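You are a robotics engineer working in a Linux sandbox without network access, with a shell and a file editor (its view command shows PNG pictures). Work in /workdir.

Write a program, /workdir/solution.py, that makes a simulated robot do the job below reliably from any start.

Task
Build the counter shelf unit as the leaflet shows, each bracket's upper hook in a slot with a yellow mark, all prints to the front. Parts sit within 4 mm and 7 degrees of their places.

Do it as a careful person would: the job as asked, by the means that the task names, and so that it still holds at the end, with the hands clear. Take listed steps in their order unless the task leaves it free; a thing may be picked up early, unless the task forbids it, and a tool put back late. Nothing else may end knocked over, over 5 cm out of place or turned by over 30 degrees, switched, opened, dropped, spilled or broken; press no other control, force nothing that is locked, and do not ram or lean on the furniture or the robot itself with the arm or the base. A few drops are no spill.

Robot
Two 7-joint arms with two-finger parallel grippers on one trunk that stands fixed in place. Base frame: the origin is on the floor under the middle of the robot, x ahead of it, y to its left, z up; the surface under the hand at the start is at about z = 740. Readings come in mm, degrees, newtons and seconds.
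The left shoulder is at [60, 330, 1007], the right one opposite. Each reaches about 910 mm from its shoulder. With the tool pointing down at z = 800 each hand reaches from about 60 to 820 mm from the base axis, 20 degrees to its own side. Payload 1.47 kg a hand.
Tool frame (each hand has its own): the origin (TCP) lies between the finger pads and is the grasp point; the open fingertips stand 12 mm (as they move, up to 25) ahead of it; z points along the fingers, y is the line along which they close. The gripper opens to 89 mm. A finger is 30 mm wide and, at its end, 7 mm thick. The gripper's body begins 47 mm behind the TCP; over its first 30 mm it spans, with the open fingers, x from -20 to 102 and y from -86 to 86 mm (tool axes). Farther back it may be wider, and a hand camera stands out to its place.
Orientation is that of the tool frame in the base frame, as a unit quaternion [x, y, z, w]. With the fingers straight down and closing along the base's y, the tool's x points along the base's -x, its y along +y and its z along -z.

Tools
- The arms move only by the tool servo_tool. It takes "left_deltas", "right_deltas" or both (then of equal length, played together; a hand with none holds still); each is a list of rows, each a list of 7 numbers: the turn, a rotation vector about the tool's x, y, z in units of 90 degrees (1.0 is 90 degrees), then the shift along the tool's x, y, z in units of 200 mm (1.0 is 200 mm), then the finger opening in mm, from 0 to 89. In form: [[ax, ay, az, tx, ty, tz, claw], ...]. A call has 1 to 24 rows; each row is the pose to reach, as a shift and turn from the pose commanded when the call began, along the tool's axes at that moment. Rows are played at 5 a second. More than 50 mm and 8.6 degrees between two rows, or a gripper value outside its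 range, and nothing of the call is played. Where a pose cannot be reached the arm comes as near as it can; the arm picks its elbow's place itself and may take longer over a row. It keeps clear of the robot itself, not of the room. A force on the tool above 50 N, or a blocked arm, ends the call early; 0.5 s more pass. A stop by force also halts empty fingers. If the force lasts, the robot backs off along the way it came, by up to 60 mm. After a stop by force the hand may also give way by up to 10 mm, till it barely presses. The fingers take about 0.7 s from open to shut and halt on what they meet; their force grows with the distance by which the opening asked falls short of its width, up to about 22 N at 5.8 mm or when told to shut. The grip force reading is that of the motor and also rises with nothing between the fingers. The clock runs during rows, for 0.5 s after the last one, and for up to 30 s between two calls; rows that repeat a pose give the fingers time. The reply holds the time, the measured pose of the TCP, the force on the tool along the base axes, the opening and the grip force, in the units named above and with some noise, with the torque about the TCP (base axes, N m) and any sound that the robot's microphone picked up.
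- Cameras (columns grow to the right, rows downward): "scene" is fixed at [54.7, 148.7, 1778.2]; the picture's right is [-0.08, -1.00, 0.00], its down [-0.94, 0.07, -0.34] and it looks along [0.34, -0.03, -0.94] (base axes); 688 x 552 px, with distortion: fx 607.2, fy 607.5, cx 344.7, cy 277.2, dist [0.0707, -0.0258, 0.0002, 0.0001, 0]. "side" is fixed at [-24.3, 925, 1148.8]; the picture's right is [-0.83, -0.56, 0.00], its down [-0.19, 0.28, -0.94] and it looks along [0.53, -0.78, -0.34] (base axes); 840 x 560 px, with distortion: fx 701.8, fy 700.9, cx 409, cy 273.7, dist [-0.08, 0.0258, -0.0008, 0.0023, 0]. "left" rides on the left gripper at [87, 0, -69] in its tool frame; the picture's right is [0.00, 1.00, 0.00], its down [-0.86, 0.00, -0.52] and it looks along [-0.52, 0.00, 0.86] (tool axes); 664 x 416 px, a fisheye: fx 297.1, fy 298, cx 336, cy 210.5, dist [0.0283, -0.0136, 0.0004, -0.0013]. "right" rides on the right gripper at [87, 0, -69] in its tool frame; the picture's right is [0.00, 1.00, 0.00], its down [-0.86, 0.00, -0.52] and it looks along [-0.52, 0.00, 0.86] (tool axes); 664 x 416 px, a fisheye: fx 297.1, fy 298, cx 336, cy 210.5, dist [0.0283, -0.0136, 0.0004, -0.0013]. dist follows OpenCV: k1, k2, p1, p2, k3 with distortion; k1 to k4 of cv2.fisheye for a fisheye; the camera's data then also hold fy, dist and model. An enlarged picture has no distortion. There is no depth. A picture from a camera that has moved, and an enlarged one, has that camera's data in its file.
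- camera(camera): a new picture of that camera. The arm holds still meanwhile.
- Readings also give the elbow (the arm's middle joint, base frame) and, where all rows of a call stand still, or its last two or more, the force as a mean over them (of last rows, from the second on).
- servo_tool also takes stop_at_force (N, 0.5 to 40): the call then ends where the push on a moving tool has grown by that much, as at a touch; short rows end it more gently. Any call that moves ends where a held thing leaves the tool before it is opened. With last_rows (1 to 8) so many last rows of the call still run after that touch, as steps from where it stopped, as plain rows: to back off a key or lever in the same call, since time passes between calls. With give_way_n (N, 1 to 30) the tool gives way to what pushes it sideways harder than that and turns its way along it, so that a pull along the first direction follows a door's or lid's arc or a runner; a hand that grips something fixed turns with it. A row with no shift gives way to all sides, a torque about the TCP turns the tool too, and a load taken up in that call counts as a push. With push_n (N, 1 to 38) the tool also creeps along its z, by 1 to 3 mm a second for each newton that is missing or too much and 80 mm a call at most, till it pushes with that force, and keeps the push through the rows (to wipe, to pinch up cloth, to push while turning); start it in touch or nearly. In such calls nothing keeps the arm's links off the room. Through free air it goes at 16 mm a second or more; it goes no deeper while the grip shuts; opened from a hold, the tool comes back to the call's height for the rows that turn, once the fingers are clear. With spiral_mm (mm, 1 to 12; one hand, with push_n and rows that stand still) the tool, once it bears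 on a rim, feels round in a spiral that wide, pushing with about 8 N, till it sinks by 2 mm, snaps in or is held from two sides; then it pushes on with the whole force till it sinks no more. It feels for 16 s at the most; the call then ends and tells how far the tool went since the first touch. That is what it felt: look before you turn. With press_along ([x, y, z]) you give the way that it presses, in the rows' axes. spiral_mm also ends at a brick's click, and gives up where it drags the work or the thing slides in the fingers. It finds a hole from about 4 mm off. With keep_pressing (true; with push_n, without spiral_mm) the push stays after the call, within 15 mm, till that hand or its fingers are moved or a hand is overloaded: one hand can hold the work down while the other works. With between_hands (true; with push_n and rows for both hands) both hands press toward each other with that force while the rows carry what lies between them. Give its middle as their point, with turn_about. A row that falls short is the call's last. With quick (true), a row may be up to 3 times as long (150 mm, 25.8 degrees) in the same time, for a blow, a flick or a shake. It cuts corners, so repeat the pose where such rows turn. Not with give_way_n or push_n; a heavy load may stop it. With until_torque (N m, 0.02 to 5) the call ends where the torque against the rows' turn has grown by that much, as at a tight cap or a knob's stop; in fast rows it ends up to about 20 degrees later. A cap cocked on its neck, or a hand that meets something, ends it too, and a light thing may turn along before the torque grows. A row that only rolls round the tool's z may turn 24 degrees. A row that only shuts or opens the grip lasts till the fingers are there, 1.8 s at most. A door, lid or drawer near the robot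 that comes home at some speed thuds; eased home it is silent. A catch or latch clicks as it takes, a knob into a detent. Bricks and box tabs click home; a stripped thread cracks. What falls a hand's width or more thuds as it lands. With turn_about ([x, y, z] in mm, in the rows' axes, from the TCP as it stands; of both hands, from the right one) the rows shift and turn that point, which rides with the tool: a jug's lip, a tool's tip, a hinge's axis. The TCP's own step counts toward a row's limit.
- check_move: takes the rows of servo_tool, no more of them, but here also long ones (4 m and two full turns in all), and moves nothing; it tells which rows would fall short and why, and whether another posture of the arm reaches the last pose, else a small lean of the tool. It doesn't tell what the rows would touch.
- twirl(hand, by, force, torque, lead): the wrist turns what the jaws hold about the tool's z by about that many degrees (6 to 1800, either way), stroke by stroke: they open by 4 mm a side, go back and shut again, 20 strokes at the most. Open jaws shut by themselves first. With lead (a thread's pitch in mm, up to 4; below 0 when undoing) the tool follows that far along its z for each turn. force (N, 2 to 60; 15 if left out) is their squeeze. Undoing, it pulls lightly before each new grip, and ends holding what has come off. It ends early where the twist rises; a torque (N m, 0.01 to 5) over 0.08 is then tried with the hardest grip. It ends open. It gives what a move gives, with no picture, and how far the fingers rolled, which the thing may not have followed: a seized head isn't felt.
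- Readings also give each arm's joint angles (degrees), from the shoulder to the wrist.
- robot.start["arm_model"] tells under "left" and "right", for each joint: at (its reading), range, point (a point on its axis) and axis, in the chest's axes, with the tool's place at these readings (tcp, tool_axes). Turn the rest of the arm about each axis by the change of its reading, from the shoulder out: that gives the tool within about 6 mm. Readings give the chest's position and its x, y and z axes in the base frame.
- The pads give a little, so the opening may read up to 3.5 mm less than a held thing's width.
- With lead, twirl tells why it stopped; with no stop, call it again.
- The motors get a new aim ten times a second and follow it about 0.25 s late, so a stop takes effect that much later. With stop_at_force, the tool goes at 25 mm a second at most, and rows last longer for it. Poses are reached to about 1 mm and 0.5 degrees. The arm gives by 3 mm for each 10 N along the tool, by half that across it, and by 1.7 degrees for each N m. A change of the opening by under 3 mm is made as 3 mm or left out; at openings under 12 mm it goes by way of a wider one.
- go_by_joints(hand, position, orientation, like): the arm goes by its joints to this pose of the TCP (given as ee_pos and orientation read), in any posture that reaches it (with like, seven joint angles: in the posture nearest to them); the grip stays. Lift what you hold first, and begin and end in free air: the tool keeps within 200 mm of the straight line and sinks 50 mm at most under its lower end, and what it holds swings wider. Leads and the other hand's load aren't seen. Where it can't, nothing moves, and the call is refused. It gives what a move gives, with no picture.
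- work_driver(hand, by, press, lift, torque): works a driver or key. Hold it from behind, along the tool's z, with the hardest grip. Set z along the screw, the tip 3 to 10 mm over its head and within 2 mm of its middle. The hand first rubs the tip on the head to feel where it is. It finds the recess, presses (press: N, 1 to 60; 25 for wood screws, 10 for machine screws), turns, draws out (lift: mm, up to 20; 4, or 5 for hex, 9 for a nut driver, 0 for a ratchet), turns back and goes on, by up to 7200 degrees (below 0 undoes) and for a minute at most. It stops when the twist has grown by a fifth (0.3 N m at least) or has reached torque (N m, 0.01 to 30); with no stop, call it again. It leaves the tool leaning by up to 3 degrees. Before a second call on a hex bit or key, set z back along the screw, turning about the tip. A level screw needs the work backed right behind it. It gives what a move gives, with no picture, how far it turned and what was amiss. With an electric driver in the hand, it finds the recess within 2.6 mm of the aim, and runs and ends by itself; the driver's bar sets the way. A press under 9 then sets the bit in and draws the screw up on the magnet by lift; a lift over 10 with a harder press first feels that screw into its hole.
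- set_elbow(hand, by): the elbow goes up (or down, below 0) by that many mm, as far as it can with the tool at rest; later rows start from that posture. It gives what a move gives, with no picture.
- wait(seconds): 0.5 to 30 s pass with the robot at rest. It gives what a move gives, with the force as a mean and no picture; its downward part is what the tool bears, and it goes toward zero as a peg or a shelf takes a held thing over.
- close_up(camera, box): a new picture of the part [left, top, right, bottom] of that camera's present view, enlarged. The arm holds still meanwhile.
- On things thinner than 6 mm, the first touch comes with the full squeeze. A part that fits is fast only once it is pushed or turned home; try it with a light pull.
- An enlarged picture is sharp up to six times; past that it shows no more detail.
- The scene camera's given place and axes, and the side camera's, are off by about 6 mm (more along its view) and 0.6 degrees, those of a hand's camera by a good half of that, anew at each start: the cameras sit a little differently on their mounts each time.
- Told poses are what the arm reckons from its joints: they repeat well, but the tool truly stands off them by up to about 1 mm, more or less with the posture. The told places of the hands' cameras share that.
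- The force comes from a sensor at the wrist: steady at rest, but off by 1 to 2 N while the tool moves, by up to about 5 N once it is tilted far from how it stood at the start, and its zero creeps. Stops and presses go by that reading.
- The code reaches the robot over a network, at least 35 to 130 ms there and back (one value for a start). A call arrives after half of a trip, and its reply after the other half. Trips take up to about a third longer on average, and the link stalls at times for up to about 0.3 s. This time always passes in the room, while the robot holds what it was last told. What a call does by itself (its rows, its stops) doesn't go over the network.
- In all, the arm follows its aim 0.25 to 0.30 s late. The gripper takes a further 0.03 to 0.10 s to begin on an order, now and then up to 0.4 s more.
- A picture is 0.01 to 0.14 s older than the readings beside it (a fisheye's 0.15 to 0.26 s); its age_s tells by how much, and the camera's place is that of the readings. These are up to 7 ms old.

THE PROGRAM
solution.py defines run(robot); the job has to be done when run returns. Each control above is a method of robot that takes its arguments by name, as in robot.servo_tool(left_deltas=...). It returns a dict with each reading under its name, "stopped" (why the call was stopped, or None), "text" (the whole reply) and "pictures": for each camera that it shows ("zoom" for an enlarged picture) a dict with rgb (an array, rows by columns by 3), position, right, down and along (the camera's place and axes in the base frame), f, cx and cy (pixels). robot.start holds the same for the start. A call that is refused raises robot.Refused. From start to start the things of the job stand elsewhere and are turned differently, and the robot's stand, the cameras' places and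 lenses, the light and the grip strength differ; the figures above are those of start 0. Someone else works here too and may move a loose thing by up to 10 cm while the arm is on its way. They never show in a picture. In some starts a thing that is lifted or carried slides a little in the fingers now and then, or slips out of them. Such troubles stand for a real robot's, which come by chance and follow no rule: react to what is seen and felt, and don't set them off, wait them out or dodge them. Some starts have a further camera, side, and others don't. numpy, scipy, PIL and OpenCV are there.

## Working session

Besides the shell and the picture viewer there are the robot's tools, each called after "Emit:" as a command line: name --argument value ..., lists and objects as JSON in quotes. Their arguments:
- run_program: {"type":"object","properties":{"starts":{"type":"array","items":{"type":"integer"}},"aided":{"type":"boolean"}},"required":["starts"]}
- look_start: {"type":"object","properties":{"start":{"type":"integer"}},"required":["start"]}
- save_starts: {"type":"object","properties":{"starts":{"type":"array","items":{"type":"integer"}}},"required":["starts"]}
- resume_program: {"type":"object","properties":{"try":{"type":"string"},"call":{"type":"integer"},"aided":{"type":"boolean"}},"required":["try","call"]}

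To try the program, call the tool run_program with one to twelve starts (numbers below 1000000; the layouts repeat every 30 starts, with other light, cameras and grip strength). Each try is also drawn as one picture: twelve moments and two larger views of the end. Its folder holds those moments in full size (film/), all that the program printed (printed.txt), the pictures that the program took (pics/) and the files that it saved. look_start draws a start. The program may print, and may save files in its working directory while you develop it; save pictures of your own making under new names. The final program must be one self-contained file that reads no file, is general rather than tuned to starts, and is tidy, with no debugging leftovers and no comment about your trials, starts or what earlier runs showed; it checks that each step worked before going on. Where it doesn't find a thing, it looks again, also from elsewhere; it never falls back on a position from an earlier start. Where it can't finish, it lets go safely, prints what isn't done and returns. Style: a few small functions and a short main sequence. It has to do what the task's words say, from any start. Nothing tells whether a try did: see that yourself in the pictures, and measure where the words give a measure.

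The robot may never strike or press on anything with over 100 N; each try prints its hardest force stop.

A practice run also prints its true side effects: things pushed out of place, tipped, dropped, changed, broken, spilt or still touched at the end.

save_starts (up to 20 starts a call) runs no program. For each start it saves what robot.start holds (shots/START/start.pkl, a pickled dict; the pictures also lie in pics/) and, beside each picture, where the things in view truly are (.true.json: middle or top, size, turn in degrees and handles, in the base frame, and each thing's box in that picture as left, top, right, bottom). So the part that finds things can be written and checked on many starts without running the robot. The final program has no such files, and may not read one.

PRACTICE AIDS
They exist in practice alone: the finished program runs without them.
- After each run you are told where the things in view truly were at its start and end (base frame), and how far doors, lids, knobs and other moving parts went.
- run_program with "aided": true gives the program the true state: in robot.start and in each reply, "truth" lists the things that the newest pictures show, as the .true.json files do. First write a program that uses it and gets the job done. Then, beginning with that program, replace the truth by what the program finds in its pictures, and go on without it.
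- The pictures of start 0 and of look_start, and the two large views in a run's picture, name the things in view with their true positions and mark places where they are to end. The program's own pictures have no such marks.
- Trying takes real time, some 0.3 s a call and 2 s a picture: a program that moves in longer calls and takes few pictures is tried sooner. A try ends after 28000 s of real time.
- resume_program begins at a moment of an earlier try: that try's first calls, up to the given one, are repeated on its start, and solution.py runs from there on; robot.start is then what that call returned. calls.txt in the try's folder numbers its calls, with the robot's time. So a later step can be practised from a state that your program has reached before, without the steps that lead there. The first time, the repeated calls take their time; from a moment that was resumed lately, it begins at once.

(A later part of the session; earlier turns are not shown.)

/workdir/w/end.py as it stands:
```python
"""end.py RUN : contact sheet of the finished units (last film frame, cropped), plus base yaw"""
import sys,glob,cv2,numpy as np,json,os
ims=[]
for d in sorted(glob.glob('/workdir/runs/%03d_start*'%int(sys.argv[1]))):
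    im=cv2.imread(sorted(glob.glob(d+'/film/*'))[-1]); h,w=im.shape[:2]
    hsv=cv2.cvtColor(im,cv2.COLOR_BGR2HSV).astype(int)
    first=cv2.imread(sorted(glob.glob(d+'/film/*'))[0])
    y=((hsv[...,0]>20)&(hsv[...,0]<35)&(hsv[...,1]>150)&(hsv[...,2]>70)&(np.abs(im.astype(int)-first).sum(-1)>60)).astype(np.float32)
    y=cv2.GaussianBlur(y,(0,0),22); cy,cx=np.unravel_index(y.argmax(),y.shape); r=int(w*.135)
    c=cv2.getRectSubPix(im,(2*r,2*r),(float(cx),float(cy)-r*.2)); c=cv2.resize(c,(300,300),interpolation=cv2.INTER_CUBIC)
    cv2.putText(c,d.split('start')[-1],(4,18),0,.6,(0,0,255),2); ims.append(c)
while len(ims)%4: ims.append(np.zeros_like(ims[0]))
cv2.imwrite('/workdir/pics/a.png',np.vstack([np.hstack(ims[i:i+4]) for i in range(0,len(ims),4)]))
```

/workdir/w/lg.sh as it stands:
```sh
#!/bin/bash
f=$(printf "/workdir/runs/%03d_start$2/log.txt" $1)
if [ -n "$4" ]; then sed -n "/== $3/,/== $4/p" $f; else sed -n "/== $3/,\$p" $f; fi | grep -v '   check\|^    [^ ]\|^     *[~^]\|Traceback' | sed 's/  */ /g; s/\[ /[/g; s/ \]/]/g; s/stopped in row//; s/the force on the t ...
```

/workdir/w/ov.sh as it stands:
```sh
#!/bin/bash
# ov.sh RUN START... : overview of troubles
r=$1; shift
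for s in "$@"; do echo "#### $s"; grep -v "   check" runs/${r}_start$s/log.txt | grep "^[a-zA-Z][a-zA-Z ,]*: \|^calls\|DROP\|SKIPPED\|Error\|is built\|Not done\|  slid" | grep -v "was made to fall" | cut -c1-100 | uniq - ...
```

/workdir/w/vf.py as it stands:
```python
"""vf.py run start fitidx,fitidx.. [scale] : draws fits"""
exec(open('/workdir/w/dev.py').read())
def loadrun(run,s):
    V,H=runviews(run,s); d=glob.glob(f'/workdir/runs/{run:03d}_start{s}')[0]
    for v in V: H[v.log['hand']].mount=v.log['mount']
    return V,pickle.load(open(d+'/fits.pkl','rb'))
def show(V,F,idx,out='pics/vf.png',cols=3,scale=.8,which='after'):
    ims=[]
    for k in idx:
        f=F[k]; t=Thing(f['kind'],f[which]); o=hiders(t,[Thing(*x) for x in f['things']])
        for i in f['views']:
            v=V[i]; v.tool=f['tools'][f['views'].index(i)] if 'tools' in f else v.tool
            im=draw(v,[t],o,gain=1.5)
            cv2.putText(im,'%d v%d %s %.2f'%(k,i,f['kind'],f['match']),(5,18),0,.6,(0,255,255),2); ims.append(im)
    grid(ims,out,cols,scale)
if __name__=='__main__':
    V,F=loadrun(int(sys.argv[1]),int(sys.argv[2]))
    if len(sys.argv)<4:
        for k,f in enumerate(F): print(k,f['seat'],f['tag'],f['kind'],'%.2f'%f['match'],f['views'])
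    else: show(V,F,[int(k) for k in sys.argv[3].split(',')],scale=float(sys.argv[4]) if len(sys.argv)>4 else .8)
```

Emit:
run_program --starts '[251,252,253,254,255,256,257,258,259,260,261]' --aided false

```text
start 251: the program ran to its end; ended at 2529 s after 1699 calls; force stops 0; side effects: none; picture: runs/042_start251/film.png
truly, at the start (base frame, mm): shelf base middle [507.0, 125.0, 761.0], turned -90.0 degrees; slotted upright middle [410.0, 82.0, 856.0], turned 77.0 degrees; back panel middle [409.0, -145.0, 794.0], turned -88.0 degrees; slotted upright middle [643.0, -41.0, 856.0], turned 139.0 degrees; back panel middle [464.0, -143.0, 794.0], turned -88.0 degrees; shelf bracket middle [309.0, 189.0, 765.0], turned -92.0 degrees; shelf divider middle [323.0, 220.0, 764.0], turned -2.0 degrees; shelf bracket middle [306.0, 127.0, 765.0], turned -92.0 degrees; shelf divider middle [320.0, 158.0, 764.0], turned -2.0 degrees; metal shelf middle [320.0, 405.0, 757.0], turned -95.0 degrees; price fence middle [314.0, -148.0, 761.0], turned -88.0 degrees; shelf bracket middle [303.0, 65.0, 765.0], turned -92.0 degrees; shelf divider middle [318.0, 96.0, 764.0], turned -2.0 degrees; shelf bracket middle [301.0, 3.0, 765.0], turned -92.0 degrees; shelf divider middle [315.0, 34.0, 764.0], turned -2.0 degrees; metal shelf middle [471.0, 380.0, 757.0], turned -92.0 degrees
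truly, at the end (base frame, mm): shelf base middle [507.0, 125.0, 761.0], turned -90.0 degrees; slotted upright middle [554.0, 230.0, 864.0], turned -90.0 degrees; back panel middle [554.0, 126.0, 831.0], turned -90.0 degrees; slotted upright middle [554.0, 20.0, 864.0], turned -90.0 degrees; back panel middle [553.0, 125.0, 928.0], turned 90.0 degrees; shelf bracket middle [504.0, 21.0, 924.0], turned -90.0 degrees; shelf divider middle [500.0, 89.0, 883.0], turned -180.0 degrees; shelf bracket middle [505.0, 20.0, 836.0], turned -90.0 degrees; shelf divider middle [499.0, 91.0, 971.0], turned -180.0 degrees; metal shelf middle [496.0, 125.0, 950.0], turned -90.0 degrees; price fence middle [450.0, 125.0, 778.0], turned -90.0 degrees; shelf bracket middle [504.0, 230.0, 836.0], turned -90.0 degrees; shelf divider middle [499.0, 160.0, 971.0], turned 180.0 degrees; shelf bracket middle [504.0, 231.0, 924.0], turned -90.0 degrees; shelf divider middle [500.0, 160.0, 883.0], turned -180.0 degrees; metal shelf middle [497.0, 125.0, 862.0], turned -90.0 degrees

start 252: the program ran to its end; ended at 2122 s after 1574 calls; force stops 0; side effects: none; picture: runs/042_start252/film.png
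truly, at the start (base frame, mm): shelf base middle [497.0, 119.0, 761.0], turned -90.0 degrees; slotted upright middle [621.0, 96.0, 856.0], turned -64.0 degrees; back panel middle [409.0, -151.0, 794.0], turned -87.0 degrees; slotted upright middle [647.0, -87.0, 856.0], turned -7.0 degrees; back panel middle [464.0, -148.0, 794.0], turned -87.0 degrees; shelf bracket middle [332.0, 184.0, 765.0], turned -89.0 degrees; shelf divider middle [344.0, 216.0, 764.0], turned 1.0 degrees; shelf bracket middle [333.0, 122.0, 765.0], turned -89.0 degrees; shelf divider middle [345.0, 154.0, 764.0], turned 1.0 degrees; metal shelf middle [312.0, 371.0, 757.0], turned -93.0 degrees; price fence middle [314.0, -156.0, 761.0], turned -87.0 degrees; shelf bracket middle [334.0, 60.0, 765.0], turned -89.0 degrees; shelf divider middle [346.0, 92.0, 764.0], turned 1.0 degrees; shelf bracket middle [335.0, -2.0, 765.0], turned -89.0 degrees; shelf divider middle [348.0, 30.0, 764.0], turned 1.0 degrees; metal shelf middle [459.0, 400.0, 757.0], turned -98.0 degrees
truly, at the end (base frame, mm): shelf base middle [497.0, 119.0, 761.0], turned -90.0 degrees; slotted upright middle [543.0, 225.0, 864.0], turned -90.0 degrees; back panel middle [544.0, 120.0, 831.0], turned -90.0 degrees; slotted upright middle [545.0, 15.0, 864.0], turned -90.0 degrees; back panel middle [543.0, 120.0, 928.0], turned -89.0 degrees; shelf bracket middle [495.0, 15.0, 836.0], turned -90.0 degrees; shelf divider middle [490.0, 155.0, 883.0], turned 1.0 degrees; shelf bracket middle [494.0, 225.0, 836.0], turned -90.0 degrees; shelf divider middle [489.0, 84.0, 883.0], turned 0.0 degrees; metal shelf middle [486.0, 119.0, 950.0], turned -90.0 degrees; price fence middle [439.0, 119.0, 778.0], turned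 -90.0 degrees; shelf bracket middle [494.0, 15.0, 924.0], turned -89.0 degrees; shelf divider middle [490.0, 83.0, 971.0], turned 0.0 degrees; shelf bracket middle [493.0, 224.0, 924.0], turned -89.0 degrees; shelf divider middle [489.0, 154.0, 971.0], turned 180.0 degrees; metal shelf middle [487.0, 120.0, 862.0], turned -90.0 degrees

start 253: the program ran to its end; ended at 2245 s after 1502 calls; force stops 0; side effects: none; picture: runs/042_start253/film.png
truly, at the start (base frame, mm): shelf base middle [532.0, 80.0, 761.0], turned 3.0 degrees; slotted upright middle [622.0, -70.0, 856.0], turned 61.0 degrees; back panel middle [424.0, -153.0, 794.0], turned -90.0 degrees; slotted upright middle [242.0, -142.0, 856.0], turned -57.0 degrees; back panel middle [479.0, -153.0, 794.0], turned -90.0 degrees; shelf bracket middle [293.0, 186.0, 765.0], turned -89.0 degrees; shelf divider middle [305.0, 217.0, 764.0], turned 1.0 degrees; shelf bracket middle [294.0, 124.0, 765.0], turned -89.0 degrees; shelf divider middle [307.0, 156.0, 764.0], turned 1.0 degrees; metal shelf middle [304.0, 407.0, 757.0], turned -83.0 degrees; price fence middle [329.0, -153.0, 761.0], turned -90.0 degrees; shelf bracket middle [295.0, 62.0, 765.0], turned -89.0 degrees; shelf divider middle [308.0, 94.0, 764.0], turned 1.0 degrees; shelf bracket middle [297.0, 0.0, 765.0], turned -89.0 degrees; shelf divider middle [309.0, 32.0, 764.0], turned 1.0 degrees; metal shelf middle [430.0, 408.0, 757.0], turned -88.0 degrees
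truly, at the end (base frame, mm): shelf base middle [532.0, 80.0, 761.0], turned 3.0 degrees; slotted upright middle [634.0, 132.0, 864.0], turned 3.0 degrees; back panel middle [529.0, 126.0, 928.0], turned -177.0 degrees; slotted upright middle [424.0, 121.0, 864.0], turned 3.0 degrees; back panel middle [530.0, 127.0, 831.0], turned 3.0 degrees; shelf bracket middle [428.0, 70.0, 924.0], turned 4.0 degrees; shelf divider middle [498.0, 70.0, 883.0], turned 93.0 degrees; shelf bracket middle [427.0, 71.0, 836.0], turned 3.0 degrees; shelf divider middle [569.0, 74.0, 883.0], turned 93.0 degrees; metal shelf middle [533.0, 69.0, 950.0], turned 3.0 degrees; price fence middle [536.0, 28.0, 965.0], turned 3.0 degrees; shelf bracket middle [637.0, 83.0, 836.0], turned 3.0 degrees; shelf divider middle [497.0, 69.0, 971.0], turned 93.0 degrees; shelf bracket middle [637.0, 82.0, 924.0], turned 4.0 degrees; shelf divider middle [567.0, 74.0, 971.0], turned 93.0 degrees; metal shelf middle [533.0, 69.0, 862.0], turned 3.0 degrees

start 254: the program ran to its end; ended at 2173 s after 1569 calls; force stops 0; side effects: none; picture: runs/042_start254/film.png
truly, at the start (base frame, mm): shelf base middle [537.0, 68.0, 761.0], turned -92.0 degrees; slotted upright middle [670.0, -155.0, 856.0], turned 73.0 degrees; back panel middle [463.0, -193.0, 794.0], turned -86.0 degrees; slotted upright middle [692.0, 89.0, 856.0], turned -11.0 degrees; back panel middle [518.0, -189.0, 794.0], turned -86.0 degrees; shelf bracket middle [376.0, 167.0, 765.0], turned -91.0 degrees; shelf divider middle [389.0, 198.0, 764.0], turned -1.0 degrees; shelf bracket middle [375.0, 105.0, 765.0], turned -91.0 degrees; shelf divider middle [388.0, 136.0, 764.0], turned -1.0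 degrees; metal shelf middle [356.0, 351.0, 757.0], turned -91.0 degrees; price fence middle [368.0, -199.0, 761.0], turned -86.0 degrees; shelf bracket middle [374.0, 43.0, 765.0], turned -91.0 degrees; shelf divider middle [388.0, 74.0, 764.0], turned -1.0 degrees; shelf bracket middle [373.0, -19.0, 765.0], turned -91.0 degrees; shelf divider middle [387.0, 12.0, 764.0], turned -1.0 degrees; metal shelf middle [467.0, 348.0, 757.0], turned -90.0 degrees
truly, at the end (base frame, mm): shelf base middle [537.0, 68.0, 761.0], turned -92.0 degrees; slotted upright middle [580.0, -39.0, 864.0], turned -92.0 degrees; back panel middle [584.0, 66.0, 831.0], turned -92.0 degrees; slotted upright middle [588.0, 171.0, 864.0], turned -92.0 degrees; back panel middle [583.0, 67.0, 928.0], turned -92.0 degrees; shelf bracket middle [538.0, 172.0, 836.0], turned -92.0 degrees; shelf divider middle [531.0, 102.0, 883.0], turned -2.0 degrees; shelf bracket middle [530.0, -38.0, 836.0], turned -92.0 degrees; shelf divider middle [527.0, 33.0, 883.0], turned -2.0 degrees; metal shelf middle [526.0, 68.0, 862.0], turned -92.0 degrees; price fence middle [485.0, 71.0, 876.0], turned -92.0 degrees; shelf bracket middle [529.0, -37.0, 924.0], turned -92.0 degrees; shelf divider middle [529.0, 33.0, 971.0], turned 178.0 degrees; shelf bracket middle [537.0, 173.0, 924.0], turned -92.0 degrees; shelf divider middle [531.0, 102.0, 971.0], turned 178.0 degrees; metal shelf middle [526.0, 68.0, 950.0], turned -92.0 degrees

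start 255: the program ran to its end; ended at 2213 s after 1584 calls; force stops 0; side effects: none; picture: runs/042_start255/film.png
truly, at the start (base frame, mm): shelf base middle [521.0, 128.0, 761.0], turned -89.0 degrees; slotted upright middle [452.0, -324.0, 856.0], turned -137.0 degrees; back panel middle [417.0, -147.0, 794.0], turned -90.0 degrees; slotted upright middle [524.0, -24.0, 856.0], turned -150.0 degrees; back panel middle [472.0, -147.0, 794.0], turned -90.0 degrees; shelf bracket middle [348.0, 187.0, 765.0], turned -95.0 degrees; shelf divider middle [363.0, 217.0, 764.0], turned -5.0 degrees; shelf bracket middle [342.0, 125.0, 765.0], turned -95.0 degrees; shelf divider middle [358.0, 155.0, 764.0], turned -5.0 degrees; metal shelf middle [291.0, 393.0, 757.0], turned -90.0 degrees; price fence middle [322.0, -147.0, 761.0], turned -90.0 degrees; shelf bracket middle [336.0, 63.0, 765.0], turned -95.0 degrees; shelf divider middle [352.0, 93.0, 764.0], turned -5.0 degrees; shelf bracket middle [331.0, 1.0, 765.0], turned -95.0 degrees; shelf divider middle [347.0, 32.0, 764.0], turned -5.0 degrees; metal shelf middle [442.0, 399.0, 757.0], turned -90.0 degrees
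truly, at the end (base frame, mm): shelf base middle [521.0, 128.0, 761.0], turned -89.0 degrees; slotted upright middle [570.0, 24.0, 864.0], turned -89.0 degrees; back panel middle [568.0, 127.0, 831.0], turned 91.0 degrees; slotted upright middle [566.0, 234.0, 864.0], turned -89.0 degrees; back panel middle [567.0, 128.0, 928.0], turned -89.0 degrees; shelf bracket middle [520.0, 23.0, 836.0], turned -89.0 degrees; shelf divider middle [514.0, 92.0, 883.0], turned -179.0 degrees; shelf bracket middle [517.0, 233.0, 836.0], turned -89.0 degrees; shelf divider middle [514.0, 93.0, 971.0], turned 1.0 degrees; metal shelf middle [511.0, 128.0, 950.0], turned -89.0 degrees; price fence middle [464.0, 127.0, 778.0], turned -89.0 degrees; shelf bracket middle [519.0, 23.0, 924.0], turned -89.0 degrees; shelf divider middle [513.0, 163.0, 971.0], turned -179.0 degrees; shelf bracket middle [516.0, 234.0, 924.0], turned -89.0 degrees; shelf divider middle [514.0, 162.0, 883.0], turned -179.0 degrees; metal shelf middle [511.0, 127.0, 862.0], turned -89.0 degrees

start 256: the program ran to its end; ended at 2322 s after 1605 calls; force stops 0; side effects: none; picture: runs/042_start256/film.png
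truly, at the start (base frame, mm): shelf base middle [501.0, 161.0, 761.0], turned -102.0 degrees; slotted upright middle [628.0, 126.0, 856.0], turned -157.0 degrees; back panel middle [417.0, -97.0, 794.0], turned -90.0 degrees; slotted upright middle [708.0, -189.0, 856.0], turned 149.0 degrees; back panel middle [472.0, -97.0, 794.0], turned -90.0 degrees; shelf bracket middle [304.0, 246.0, 765.0], turned -87.0 degrees; shelf divider middle [315.0, 278.0, 764.0], turned 3.0 degrees; shelf bracket middle [307.0, 184.0, 765.0], turned -87.0 degrees; shelf divider middle [318.0, 216.0, 764.0], turned 3.0 degrees; metal shelf middle [315.0, 448.0, 757.0], turned -91.0 degrees; price fence middle [322.0, -97.0, 761.0], turned -90.0 degrees; shelf bracket middle [310.0, 122.0, 765.0], turned -87.0 degrees; shelf divider middle [321.0, 154.0, 764.0], turned 3.0 degrees; shelf bracket middle [313.0, 60.0, 765.0], turned -87.0 degrees; shelf divider middle [324.0, 92.0, 764.0], turned 3.0 degrees; metal shelf middle [443.0, 447.0, 757.0], turned -90.0 degrees
truly, at the end (base frame, mm): shelf base middle [501.0, 161.0, 761.0], turned -102.0 degrees; slotted upright middle [569.0, 253.0, 864.0], turned -102.0 degrees; back panel middle [547.0, 151.0, 831.0], turned 78.0 degrees; slotted upright middle [525.0, 48.0, 864.0], turned -102.0 degrees; back panel middle [546.0, 151.0, 928.0], turned 78.0 degrees; shelf bracket middle [520.0, 265.0, 924.0], turned -102.0 degrees; shelf divider middle [499.0, 198.0, 971.0], turned -12.0 degrees; shelf bracket middle [475.0, 59.0, 924.0], turned -102.0 degrees; shelf divider middle [487.0, 128.0, 883.0], turned -13.0 degrees; metal shelf middle [489.0, 164.0, 950.0], turned -102.0 degrees; price fence middle [445.0, 172.0, 778.0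], turned -102.0 degrees; shelf bracket middle [477.0, 59.0, 836.0], turned -102.0 degrees; shelf divider middle [501.0, 196.0, 883.0], turned 168.0 degrees; shelf bracket middle [521.0, 263.0, 836.0], turned -102.0 degrees; shelf divider middle [486.0, 129.0, 971.0], turned 168.0 degrees; metal shelf middle [491.0, 163.0, 862.0], turned -103.0 degrees

start 257: the program ran to its end; ended at 2562 s after 1756 calls; force stops 0; side effects: none; picture: runs/042_start257/film.png
truly, at the start (base frame, mm): shelf base middle [504.0, 121.0, 761.0], turned -85.0 degrees; slotted upright middle [652.0, 34.0, 856.0], turned 180.0 degrees; back panel middle [406.0, -142.0, 794.0], turned -90.0 degrees; slotted upright middle [597.0, -49.0, 856.0], turned 101.0 degrees; back panel middle [461.0, -142.0, 794.0], turned -90.0 degrees; shelf bracket middle [293.0, 217.0, 765.0], turned -91.0 degrees; shelf divider middle [306.0, 249.0, 764.0], turned -1.0 degrees; shelf bracket middle [292.0, 155.0, 765.0], turned -91.0 degrees; shelf divider middle [305.0, 187.0, 764.0], turned -1.0 degrees; metal shelf middle [329.0, 410.0, 757.0], turned -93.0 degrees; price fence middle [311.0, -141.0, 761.0], turned -90.0 degrees; shelf bracket middle [291.0, 93.0, 765.0], turned -91.0 degrees; shelf divider middle [305.0, 125.0, 764.0], turned -1.0 degrees; shelf bracket middle [290.0, 31.0, 765.0], turned -91.0 degrees; shelf divider middle [304.0, 63.0, 764.0], turned -1.0 degrees; metal shelf middle [505.0, 389.0, 757.0], turned -70.0 degrees
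truly, at the end (base frame, mm): shelf base middle [504.0, 121.0, 761.0], turned -85.0 degrees; slotted upright middle [560.0, 21.0, 864.0], turned -85.0 degrees; back panel middle [550.0, 125.0, 928.0], turned 96.0 degrees; slotted upright middle [541.0, 230.0, 864.0], turned -85.0 degrees; back panel middle [551.0, 125.0, 831.0], turned -85.0 degrees; shelf bracket middle [491.0, 225.0, 924.0], turned -84.0 degrees; shelf divider middle [500.0, 86.0, 883.0], turned -175.0 degrees; shelf bracket middle [511.0, 16.0, 836.0], turned -85.0 degrees; shelf divider middle [493.0, 155.0, 883.0], turned 5.0 degrees; metal shelf middle [493.0, 119.0, 950.0], turned -85.0 degrees; price fence middle [447.0, 115.0, 778.0], turned -85.0 degrees; shelf bracket middle [492.0, 225.0, 836.0], turned -85.0 degrees; shelf divider middle [500.0, 85.0, 971.0], turned -175.0 degrees; shelf bracket middle [510.0, 16.0, 924.0], turned -84.0 degrees; shelf divider middle [493.0, 156.0, 971.0], turned -175.0 degrees; metal shelf middle [493.0, 121.0, 862.0], turned -85.0 degrees

start 258: the program ran to its end; ended at 2139 s after 1497 calls; force stops 0; side effects: none; picture: runs/042_start258/film.png
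truly, at the start (base frame, mm): shelf base middle [585.0, 178.0, 761.0], turned -35.0 degrees; slotted upright middle [707.0, -36.0, 856.0], turned -58.0 degrees; back panel middle [467.0, -97.0, 794.0], turned -90.0 degrees; slotted upright middle [658.0, -36.0, 856.0], turned 114.0 degrees; back panel middle [522.0, -97.0, 794.0], turned -90.0 degrees; shelf bracket middle [343.0, 236.0, 765.0], turned -86.0 degrees; shelf divider middle [354.0, 268.0, 764.0], turned 4.0 degrees; shelf bracket middle [347.0, 174.0, 765.0], turned -86.0 degrees; shelf divider middle [358.0, 206.0, 764.0], turned 4.0 degrees; metal shelf middle [364.0, 439.0, 757.0], turned -88.0 degrees; price fence middle [372.0, -97.0, 761.0], turned -90.0 degrees; shelf bracket middle [351.0, 112.0, 765.0], turned -86.0 degrees; shelf divider middle [362.0, 144.0, 764.0], turned 4.0 degrees; shelf bracket middle [355.0, 50.0, 765.0], turned -86.0 degrees; shelf divider middle [366.0, 82.0, 764.0], turned 4.0 degrees; metal shelf middle [487.0, 439.0, 757.0], turned -86.0 degrees
truly, at the end (base frame, mm): shelf base middle [585.0, 178.0, 761.0], turned -35.0 degrees; slotted upright middle [698.0, 155.0, 864.0], turned -35.0 degrees; back panel middle [613.0, 216.0, 831.0], turned 145.0 degrees; slotted upright middle [526.0, 277.0, 864.0], turned -35.0 degrees; back panel middle [611.0, 215.0, 928.0], turned -35.0 degrees; shelf bracket middle [669.0, 114.0, 924.0], turned -35.0 degrees; shelf divider middle [611.0, 150.0, 883.0], turned -125.0 degrees; shelf bracket middle [498.0, 236.0, 836.0], turned -35.0 degrees; shelf divider middle [609.0, 149.0, 971.0], turned -126.0 degrees; metal shelf middle [579.0, 167.0, 950.0], turned -36.0 degrees; price fence middle [553.0, 131.0, 778.0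], turned -35.0 degrees; shelf bracket middle [669.0, 115.0, 836.0], turned -35.0 degrees; shelf divider middle [552.0, 190.0, 971.0], turned 54.0 degrees; shelf bracket middle [497.0, 236.0, 924.0], turned -35.0 degrees; shelf divider middle [553.0, 190.0, 883.0], turned -125.0 degrees; metal shelf middle [580.0, 168.0, 862.0], turned -35.0 degrees

start 259: the program ran to its end; ended at 2205 s after 1500 calls; force stops 0; side effects: none; picture: runs/042_start259/film.png
truly, at the start (base frame, mm): shelf base middle [525.0, 108.0, 761.0], turned -82.0 degrees; slotted upright middle [622.0, -103.0, 856.0], turned 127.0 degrees; back panel middle [407.0, -153.0, 794.0], turned -88.0 degrees; slotted upright middle [642.0, 31.0, 856.0], turned -5.0 degrees; back panel middle [462.0, -151.0, 794.0], turned -88.0 degrees; shelf bracket middle [303.0, 221.0, 765.0], turned -91.0 degrees; shelf divider middle [316.0, 253.0, 764.0], turned -1.0 degrees; shelf bracket middle [301.0, 159.0, 765.0], turned -91.0 degrees; shelf divider middle [315.0, 191.0, 764.0], turned -1.0 degrees; metal shelf middle [304.0, 405.0, 757.0], turned -86.0 degrees; price fence middle [312.0, -156.0, 761.0], turned -88.0 degrees; shelf bracket middle [300.0, 97.0, 765.0], turned -91.0 degrees; shelf divider middle [313.0, 129.0, 764.0], turned -1.0 degrees; shelf bracket middle [298.0, 35.0, 765.0], turned -91.0 degrees; shelf divider middle [312.0, 67.0, 764.0], turned -1.0 degrees; metal shelf middle [464.0, 377.0, 757.0], turned -93.0 degrees
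truly, at the end (base frame, mm): shelf base middle [525.0, 108.0, 761.0], turned -82.0 degrees; slotted upright middle [586.0, 10.0, 864.0], turned -82.0 degrees; back panel middle [571.0, 114.0, 928.0], turned -82.0 degrees; slotted upright middle [558.0, 218.0, 864.0], turned -82.0 degrees; back panel middle [572.0, 114.0, 831.0], turned -82.0 degrees; shelf bracket middle [536.0, 3.0, 924.0], turned -82.0 degrees; shelf divider middle [523.0, 70.0, 883.0], turned -173.0 degrees; shelf bracket middle [537.0, 3.0, 836.0], turned -82.0 degrees; shelf divider middle [522.0, 72.0, 971.0], turned -172.0 degrees; metal shelf middle [514.0, 105.0, 950.0], turned -82.0 degrees; price fence middle [473.0, 100.0, 964.0], turned -82.0 degrees; shelf bracket middle [509.0, 211.0, 836.0], turned -82.0 degrees; shelf divider middle [514.0, 140.0, 883.0], turned -173.0 degrees; shelf bracket middle [508.0, 211.0, 924.0], turned -82.0 degrees; shelf divider middle [512.0, 140.0, 971.0], turned -172.0 degrees; metal shelf middle [515.0, 105.0, 862.0], turned -83.0 degrees

start 260: the program ran to its end; ended at 2112 s after 1499 calls; force stops 0; side effects: none; picture: runs/042_start260/film.png
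truly, at the start (base frame, mm): shelf base middle [478.0, 123.0, 761.0], turned -86.0 degrees; slotted upright middle [595.0, 160.0, 856.0], turned -81.0 degrees; back panel middle [419.0, -145.0, 794.0], turned -90.0 degrees; slotted upright middle [697.0, -152.0, 856.0], turned 149.0 degrees; back panel middle [474.0, -145.0, 794.0], turned -90.0 degrees; shelf bracket middle [299.0, 208.0, 765.0], turned -86.0 degrees; shelf divider middle [309.0, 241.0, 764.0], turned 4.0 degrees; shelf bracket middle [303.0, 147.0, 765.0], turned -86.0 degrees; shelf divider middle [314.0, 179.0, 764.0], turned 4.0 degrees; metal shelf middle [310.0, 403.0, 757.0], turned -95.0 degrees; price fence middle [323.0, -145.0, 761.0], turned -90.0 degrees; shelf bracket middle [308.0, 85.0, 765.0], turned -86.0 degrees; shelf divider middle [318.0, 117.0, 764.0], turned 4.0 degrees; shelf bracket middle [312.0, 23.0, 765.0], turned -86.0 degrees; shelf divider middle [323.0, 55.0, 764.0], turned 4.0 degrees; metal shelf middle [455.0, 403.0, 757.0], turned -92.0 degrees
truly, at the end (base frame, mm): shelf base middle [478.0, 123.0, 761.0], turned -86.0 degrees; slotted upright middle [517.0, 231.0, 864.0], turned -86.0 degrees; back panel middle [525.0, 127.0, 831.0], turned 94.0 degrees; slotted upright middle [533.0, 22.0, 864.0], turned -86.0 degrees; back panel middle [524.0, 126.0, 928.0], turned 94.0 degrees; shelf bracket middle [483.0, 18.0, 924.0], turned -86.0 degrees; shelf divider middle [470.0, 155.0, 883.0], turned -176.0 degrees; shelf bracket middle [468.0, 226.0, 836.0], turned -86.0 degrees; shelf divider middle [474.0, 85.0, 883.0], turned 4.0 degrees; metal shelf middle [467.0, 122.0, 950.0], turned -86.0 degrees; price fence middle [422.0, 118.0, 778.0], turned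 -86.0 degrees; shelf bracket middle [484.0, 17.0, 836.0], turned -86.0 degrees; shelf divider middle [472.0, 86.0, 971.0], turned 4.0 degrees; shelf bracket middle [467.0, 227.0, 924.0], turned -86.0 degrees; shelf divider middle [468.0, 157.0, 971.0], turned -176.0 degrees; metal shelf middle [468.0, 121.0, 862.0], turned -86.0 degrees

start 261: the program ran to its end; ended at 2879 s after 2062 calls; force stops 0; side effects: none; picture: runs/042_start261/film.png
truly, at the start (base frame, mm): shelf base middle [535.0, 103.0, 761.0], turned -179.0 degrees; slotted upright middle [625.0, -118.0, 856.0], turned 95.0 degrees; back panel middle [421.0, -187.0, 794.0], turned -86.0 degrees; slotted upright middle [562.0, -35.0, 856.0], turned 76.0 degrees; back panel middle [475.0, -183.0, 794.0], turned -86.0 degrees; shelf bracket middle [295.0, 171.0, 765.0], turned -91.0 degrees; shelf divider middle [309.0, 203.0, 764.0], turned -1.0 degrees; shelf bracket middle [294.0, 109.0, 765.0], turned -91.0 degrees; shelf divider middle [308.0, 141.0, 764.0], turned -1.0 degrees; metal shelf middle [313.0, 356.0, 757.0], turned -91.0 degrees; price fence middle [325.0, -195.0, 761.0], turned -86.0 degrees; shelf bracket middle [293.0, 47.0, 765.0], turned -91.0 degrees; shelf divider middle [306.0, 79.0, 764.0], turned -1.0 degrees; shelf bracket middle [291.0, -15.0, 765.0], turned -91.0 degrees; shelf divider middle [305.0, 17.0, 764.0], turned -1.0 degrees; metal shelf middle [430.0, 356.0, 757.0], turned -86.0 degrees
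truly, at the end (base frame, mm): shelf base middle [535.0, 103.0, 761.0], turned -179.0 degrees; slotted upright middle [431.0, 54.0, 864.0], turned -179.0 degrees; back panel middle [536.0, 56.0, 831.0], turned 1.0 degrees; slotted upright middle [641.0, 58.0, 864.0], turned -179.0 degrees; back panel middle [537.0, 57.0, 928.0], turned -179.0 degrees; shelf bracket middle [430.0, 104.0, 924.0], turned -179.0 degrees; shelf divider middle [500.0, 110.0, 883.0], turned -89.0 degrees; shelf bracket middle [431.0, 103.0, 836.0], turned -179.0 degrees; shelf divider middle [569.0, 111.0, 883.0], turned 91.0 degrees; metal shelf middle [536.0, 115.0, 950.0], turned -179.0 degrees; price fence middle [534.0, 159.0, 778.0], turned -179.0 degrees; shelf bracket middle [641.0, 108.0, 924.0], turned -179.0 degrees; shelf divider middle [500.0, 112.0, 971.0], turned -89.0 degrees; shelf bracket middle [640.0, 107.0, 836.0], turned -179.0 degrees; shelf divider middle [572.0, 112.0, 971.0], turned 91.0 degrees; metal shelf middle [534.0, 113.0, 862.0], turned -179.0 degrees
```

```bash
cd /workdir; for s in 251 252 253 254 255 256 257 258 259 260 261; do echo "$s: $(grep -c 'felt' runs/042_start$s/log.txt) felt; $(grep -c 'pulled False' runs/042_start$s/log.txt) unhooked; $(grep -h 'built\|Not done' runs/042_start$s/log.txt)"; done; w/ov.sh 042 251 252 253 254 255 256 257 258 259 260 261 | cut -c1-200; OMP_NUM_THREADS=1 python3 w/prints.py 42
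```

```text
251: 32 felt; 0 unhooked; The shelf unit is built.
252: 24 felt; 0 unhooked; The shelf unit is built.
253: 24 felt; 0 unhooked; The shelf unit is built.
254: 34 felt; 0 unhooked; The shelf unit is built.
255: 27 felt; 0 unhooked; The shelf unit is built.
256: 26 felt; 0 unhooked; The shelf unit is built.
257: 56 felt; 0 unhooked; The shelf unit is built.
258: 33 felt; 0 unhooked; The shelf unit is built.
259: 29 felt; 0 unhooked; The shelf unit is built.
260: 28 felt; 0 unhooked; The shelf unit is built.
261: 108 felt; 0 unhooked; The shelf unit is built.
#### 251
lower fence: the fence slipped from the fingers
lower fence: the fence is not where it was
The shelf unit is built.
calls 1699 sim 2528.6 real 2790 cpu 313
#### 252
The shelf unit is built.
calls 1574 sim 2121.9 real 2379 cpu 204
#### 253
The shelf unit is built.
calls 1502 sim 2244.5 real 2439 cpu 222
#### 254
lower shelf: the fingers did not get round the shelf
The shelf unit is built.
calls 1569 sim 2172.6 real 2443 cpu 221
#### 255
header: the header slipped from the fingers
The shelf unit is built.
calls 1584 sim 2212.7 real 2519 cpu 238
#### 256
upper fence: the fence slipped from the fingers
upper fence: the fence is not where it was
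The shelf unit is built.
calls 1605 sim 2322.0 real 2615 cpu 284
#### 257
right upright: the right upright does not go in
upper shelf: the shelf slipped from the fingers
The shelf unit is built.
calls 1756 sim 2562.2 real 2914 cpu 251
#### 258
The shelf unit is built.
calls 1497 sim 2138.5 real 2389 cpu 189
#### 259
The shelf unit is built.
calls 1500 sim 2204.5 real 2496 cpu 228
#### 260
The shelf unit is built.
calls 1499 sim 2112.0 real 2398 cpu 225
#### 261
left upright: the left upright does not go in
upper right bracket: the bracket slipped from the fingers
The shelf unit is built.
calls 2062 sim 2878.5 real 3327 cpu 328
```

View /workdir/pics/a.png

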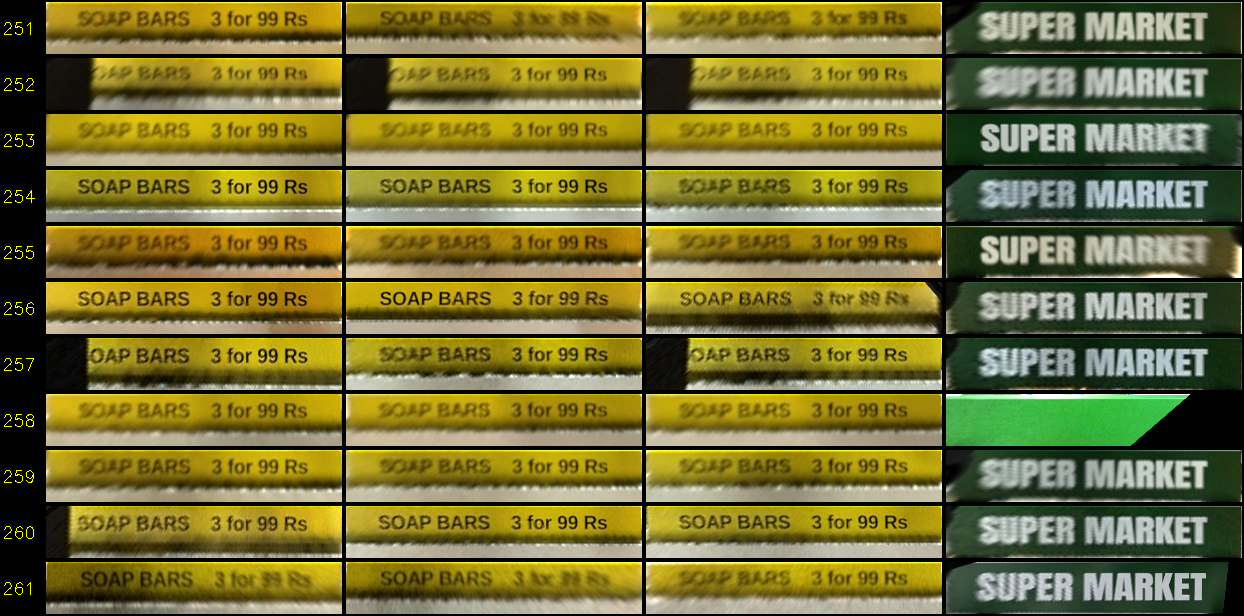

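```bash
cd /workdir && python3 w/end.py 42; w/lg.sh 42 258 "header" | cut -c1-150 | head -24
```

```text
== header call 1395 t 2000.6 cpu 177
 plan left 42.4 [-21.6 -18.54 44.5 -90. -0. -0.] 67 0.0
 inspect header [(0.59, -0.3), (0.59, 0.0)]
 fit header 0.59 [-0. -0.02 0. -0.03 0. -0.] v [222, 223]
 plan left 5.0 [-64.8 18.54 44.5 90. -0. 0.] 67 0.0
 fit header 0.60 [0.26 -0.67 -0.09 0.48 -0.13 -0.3] v [224, 225]
 fit header 0.77 [-0.07 0.89 0.26 0.31 0.08 0.08] v [226]
 gripped 55.2 [-1.2 -0.5 8.9] [-0.7 0. 0.52 -0. -0.05 -0.]
 fit upright 0.66 [0.18 -0.05 -0.33 0.03 0.15 0.07] v [227, 228]
 fit upright 0.00 [0. 0. -0. 0. 0. 0.] v [229, 230]
 fit ref upright 0.53 [-0.06 -0.46 -0.32 0. -0. -0.] v [231]
 fit ref upright 0.57 [0.65 -0.62 -0.86 0.01 -0. 0.] v [231]
 fit held header 0.55 [0.46 0.78 0. -0. 0. 0.34] v [231]
 at [0.26 -0.02 14.61]
 fit ref upright 0.54 [-0.07 -0.35 -0.09 0. -0. -0.] v [232]
 fit ref upright 0.58 [0.54 -0.54 -0.76 0.01 -0. -0.] v [232]
 fit held header 0.58 [0.32 0.95 0. -0. 0. 0.43] v [232]
 felt [0. 0. 15. 0.] at [0.58 0.92 14.52] [0. 1.3 -0.9]
 felt [0. 0. 40. 0.] at [0.71 0.19 41.] [0. 1.3 -1.1]
 fit ref upright 0.53 [-0.09 -0.53 -0.36 0. -0. -0.] v [233]
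 fit ref upright 0.57 [0.64 -0.69 -0.85 0.01 -0. 0.] v [233]
 fit held header 0.56 [0.82 -0.38 0. -0. 0. -0.11] v [233]
 at [0.59 0.56 14.42]
 fit ref upright 0.49 [-0.13 -0.34 0.05 0. -0. -0.] v [234]
```

View /workdir/pics/a.png

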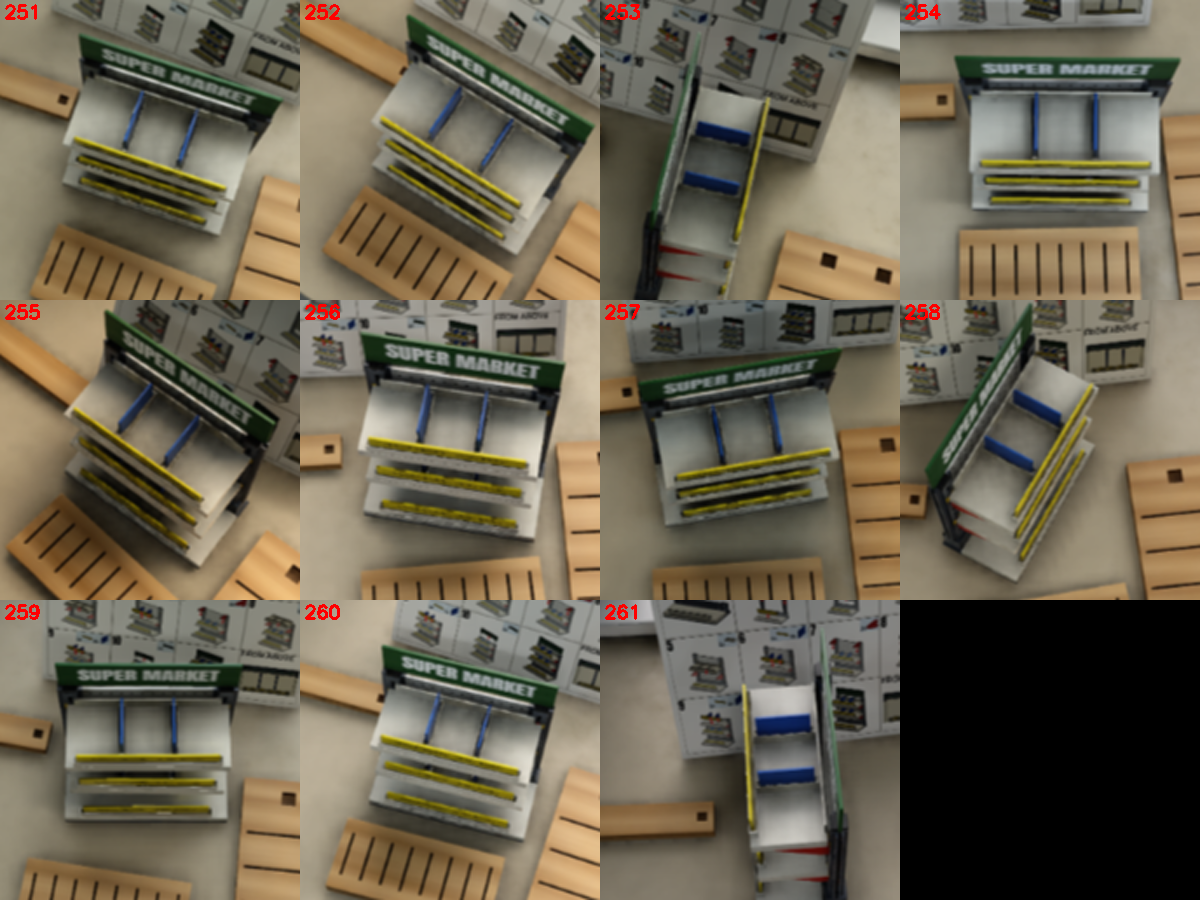

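```bash
cd /workdir && w/lg.sh 42 257 "right upright" "bottom fence" | grep -v "stop:" | cut -c1-150 | head -70; echo; w/lg.sh 42 254 "lower shelf" "lower fence" | cut -c1-170 | head -20
```

```text
== right upright call 164 t 282.1 cpu 62
 plan right 31.2 [8.5 0. 212.48 177.27 0. -31.26] 46 0.0
 inspect upright [(0.7, 0.3), (0.38, -0.26), (0.64, -0.3), (0.39, 0.0)]
 fit upright 0.70 [0.01 -0.04 0.1 -0.01 -0. -0.01] v [30, 31]
 plan right 31.2 [8.5 0. 212.48 177.27 0. -31.26] 46 0.0
 fit upright 0.68 [0.04 -0.29 -0.63 -0.03 0.13 0.47] v [32, 33]
 fit upright 0.72 [-0.11 -0.21 -0.27 -0.06 -0.02 -0.18] v [34]
 gripped 19.8 [0.1 -0.2 -0.4] [0.26 0. 0.37 0. 0.09 -0.]
 fit base 0.68 [-0.4 -0.38 0.37 -0.02 0.02 0.1] v [35, 36]
 fit ref base 0.68 [1.28 1.03 -1.45 -0. 0.01 -0.01] v [37]
 fit held upright 0.65 [1.64 -0. 6.97 -0. -0.23 -0.01] v [37]
 at [0.08 0.12 37.32]
 fit ref base 0.68 [1.25 1.08 -1.41 -0. 0.01 -0.01] v [38]
 fit held upright 0.54 [0.16 -0. -0.46 -0. -0.03 -0.] v [38]
 felt [0. 0. -4. 0.] at [-0.76 0.57 22.84] [0.1 -0.2 -0.2]
 felt [0. 0. -4. 0.] at [0.29 0.32 22.77] [0.4 -0.3 0.2]
 felt [0. 0. -4. 0.] at [-2.15 0.43 23.7] [0.4 -1.1 -3.7]
 felt [0. 0. -4. 0.] at [-0.17 1.18 22.69] [0. 0. 0.4]
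 felt [0. 0. -4. 0.] at [-1.9 -1.24 22.82] [0.5 -0.5 0.3]
 felt [0. 0. -4. 0.] at [-1.39 1.91 22.99] [-0.8 -0.3 -1.9]
 felt [0. 0. -4. 0.] at [0.22 1.38 22.9] [0.1 -0.1 0.2]
 felt [0. 0. -4. 0.] at [-2.45 -0.41 23.12] [0.6 -0.6 0.2]
 fit ref base 0.67 [1.08 1.09 -1.23 -0. 0. -0.] v [39]
 fit held upright 0.52 [0.38 -0. -0.84 0. 0.07 -0.] v [39]
 felt [0. 0. 38. 0.] at [0.35 1.76 26.17] [-0.9 -0.3 0.6]
 felt [0. 0. 38. 0.] at [0.75 2.01 37.76] [-0.3 -0.3 -1.9]
 felt [0. 0. 63. 0.] at [0.02 2.84 62.92] [0.2 -0.3 -1.8]
 fit ref base 0.69 [1.1 1.11 -1.25 -0. 0. -0.01] v [40]
 fit held upright 0.66 [-0.27 -0. -0.58 0. 0.06 -0.] v [40]
 at [0.97 0.63 38.96]
 fit ref base 0.71 [1.15 1.13 -1.27 -0. 0. -0.] v [41]
 fit held upright 0.54 [-1. 0. 1.13 -0. 0.26 -0.] v [41]
 felt [0. 0. -4. 0.] at [-0.03 -0.82 23.4] [0.3 -0.2 0.4]
 felt [0. 0. -4. 0.] at [-0.18 -0.75 23.08] [0.9 -0.4 0.1]
 felt [0. 0. -4. 0.] at [-1.58 -1.02 23.39] [0.5 -0.6 0.]
 felt [0. 0. -4. 0.] at [0.35 0.69 23.09] [-0.5 0.3 0.2]
 felt [0. 0. -4. 0.] at [0.45 -0.93 25.47] [3.8 0.5 -1.6]
 felt [0. 0. -4. 0.] at [-1.81 -1. 23.38] [0.3 -0.6 0.3]
 felt [0. 0. -4. 0.] at [0.68 -1. 23.31] [0.5 0.2 0.2]
 felt [0. 0. -4. 0.] at [-1.06 -1.24 24.76] [0.6 -0.6 -2.2]
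 fit ref base 0.66 [1.12 1.08 -1.2 -0. 0. -0.] v [42]
 fit held upright 0.51 [0.36 -0. -0.78 0. -0.13 -0.] v [42]
 felt [0. 0. 38. 0.] at [0.63 0.4 37.68] [0.4 -0.4 -1.9]
 felt [0. 0. 63. 0.] at [0.51 -0.07 62.98] [0.2 -0.1 -1.7]
 fit ref base 0.68 [1.12 1.11 -1.24 -0. 0.01 -0.01] v [43]
 fit held upright 0.65 [-0.48 -0. -0.98 0. 0.15 -0.] v [43]
 at [0.31 0.23 38.18]
 fit ref base 0.70 [1.14 1.1 -1.22 -0. 0. -0.] v [44]
 fit held upright 0.55 [-0.07 0. 1.76 -0. 0.02 0.] v [44]
 felt [0. 0. 63. 0.] at [1.29 -0.04 62.52] [0.3 -0.2 -1.9]
 fit ref base 0.69 [1.12 1.09 -1.22 -0. 0.01 -0.01] v [45]
 fit held upright 0.61 [-1.14 -0. -0.84 0. 0.27 -0.] v [45]
 at [0.95 -0.48 38.04]
 fit ref base 0.68 [1.17 1.02 -1.14 -0. 0. -0.] v [46]
 fit held upright 0.52 [-0.68 0. 1.51 -0. 0.25 -0.] v [46]
 felt [0. 0. 63. 0.] at [-0.1 0.12 63.05] [0.2 -0.1 -1.7]
right upright: the right upright does not go in
 fit base 0.67 [-0.12 0.21 0.28 -0.02 0.03 0.12] v [47, 48]
 fit ref base 0.66 [0.99 0.54 -2.04 -0. 0.01 -0.01] v [49]
 fit held upright 0.65 [-0.44 0. -3.63 -0. 0.11 0.] v [49]
 at [0.17 0.08 52.24]
 fit ref base 0.68 [1.05 0.55 -2.02 -0. 0.01 -0.01] v [50]
 fit held upright 0.70 [1.5 0. -16.91 -0. -0.36 -0.] v [50]
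 felt [0. 0. 38. 0.] at [1.96 0.75 37.78] [0. -0.4 -1.7]
 felt [0. 0. 63. 0.] at [1.51 0.19 62.98] [0.1 -0.3 -1.9]
 fit ref base 0.73 [1.07 0.58 -2.1 -0. 0.02 -0.02] v [51]
 fit held upright 0.68 [-0.53 0. 0.37 -0. 0.06 -0.] v [51]
 at [0.2 -0.6 37.73]
 fit ref base 0.71 [1.1 0.57 -2.05 -0. 0.01 -0.01] v [52]
 fit held upright 0.68 [-0.51 0. -0.17 -0. -0.02 0.] v [52]

== lower shelf call 679 t 975.8 cpu 145
 plan left 33.2 [0. -15. 31. 127.28 -127.28 -0.] 89 0.0
 inspect shelf [(0.72, 0.0), (0.52, 0.0)]
 fit shelf 0.72 [0.01 -0.03 0.04 -0.07 -0.02 -0.] v [107, 108]
 plan left 33.1 [0. -15. 31. 127.28 -127.28 -0.] 89 0.0
 short left [-20. 15. 1. 0. 0. 0.] [155.9, -0.9, -160.3, 138.8, -0.6, 40.6, 176.2]
 short left [-20. 15. 1. 0. 0. 0.] [155.9, -1.0, -160.4, 138.8, -0.6, 40.6, 176.2]
 fit shelf 0.74 [-0.11 0.02 -0.87 -0.22 -0.01 -0.01] v [109, 110]
 fit shelf 0.71 [0.04 -0.35 0.48 0.14 -0.05 -0.04] v [111]
lower shelf: the fingers did not get round the shelf
 short left [-7. 6. -5. 1. 1. -0.] [109.7, 6.5, -153.3, 88.2, 2.1, 91.6, -3.4]
 unwind left [109.1, 4.8, -153.3, 87.2, 2.5, 91.6, -4.3] [15. -7. -52. 87. -6. 92. 2.]
 plan left 36.1 [0. -15. 31. 127.28 -127.28 -0.] 89 0.0
 inspect shelf [(0.72, 0.0), (0.46, 0.0)]
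 fit shelf 0.72 [0.01 -0. 0.05 -0.01 -0.04 0.01] v [112, 113]
 plan left 35.9 [0. -15. 31. 127.28 -127.28 -0.] 89 0.0
 fit shelf 0.75 [-0.21 0.11 -0.94 -0.2 0.06 0.16] v [114, 115]
 fit shelf 0.71 [-0.17 0.03 0.39 0.21 -0.02 -0.] v [116]
 gripped 80.1 [-1.1 -0.2 3.3] [0.11 0. 1.14 -0. 0.32 0.]
 fit upright 0.64 [0.49 0.24 -0.26 0. 0.12 -0.16] v [117, 118]
```

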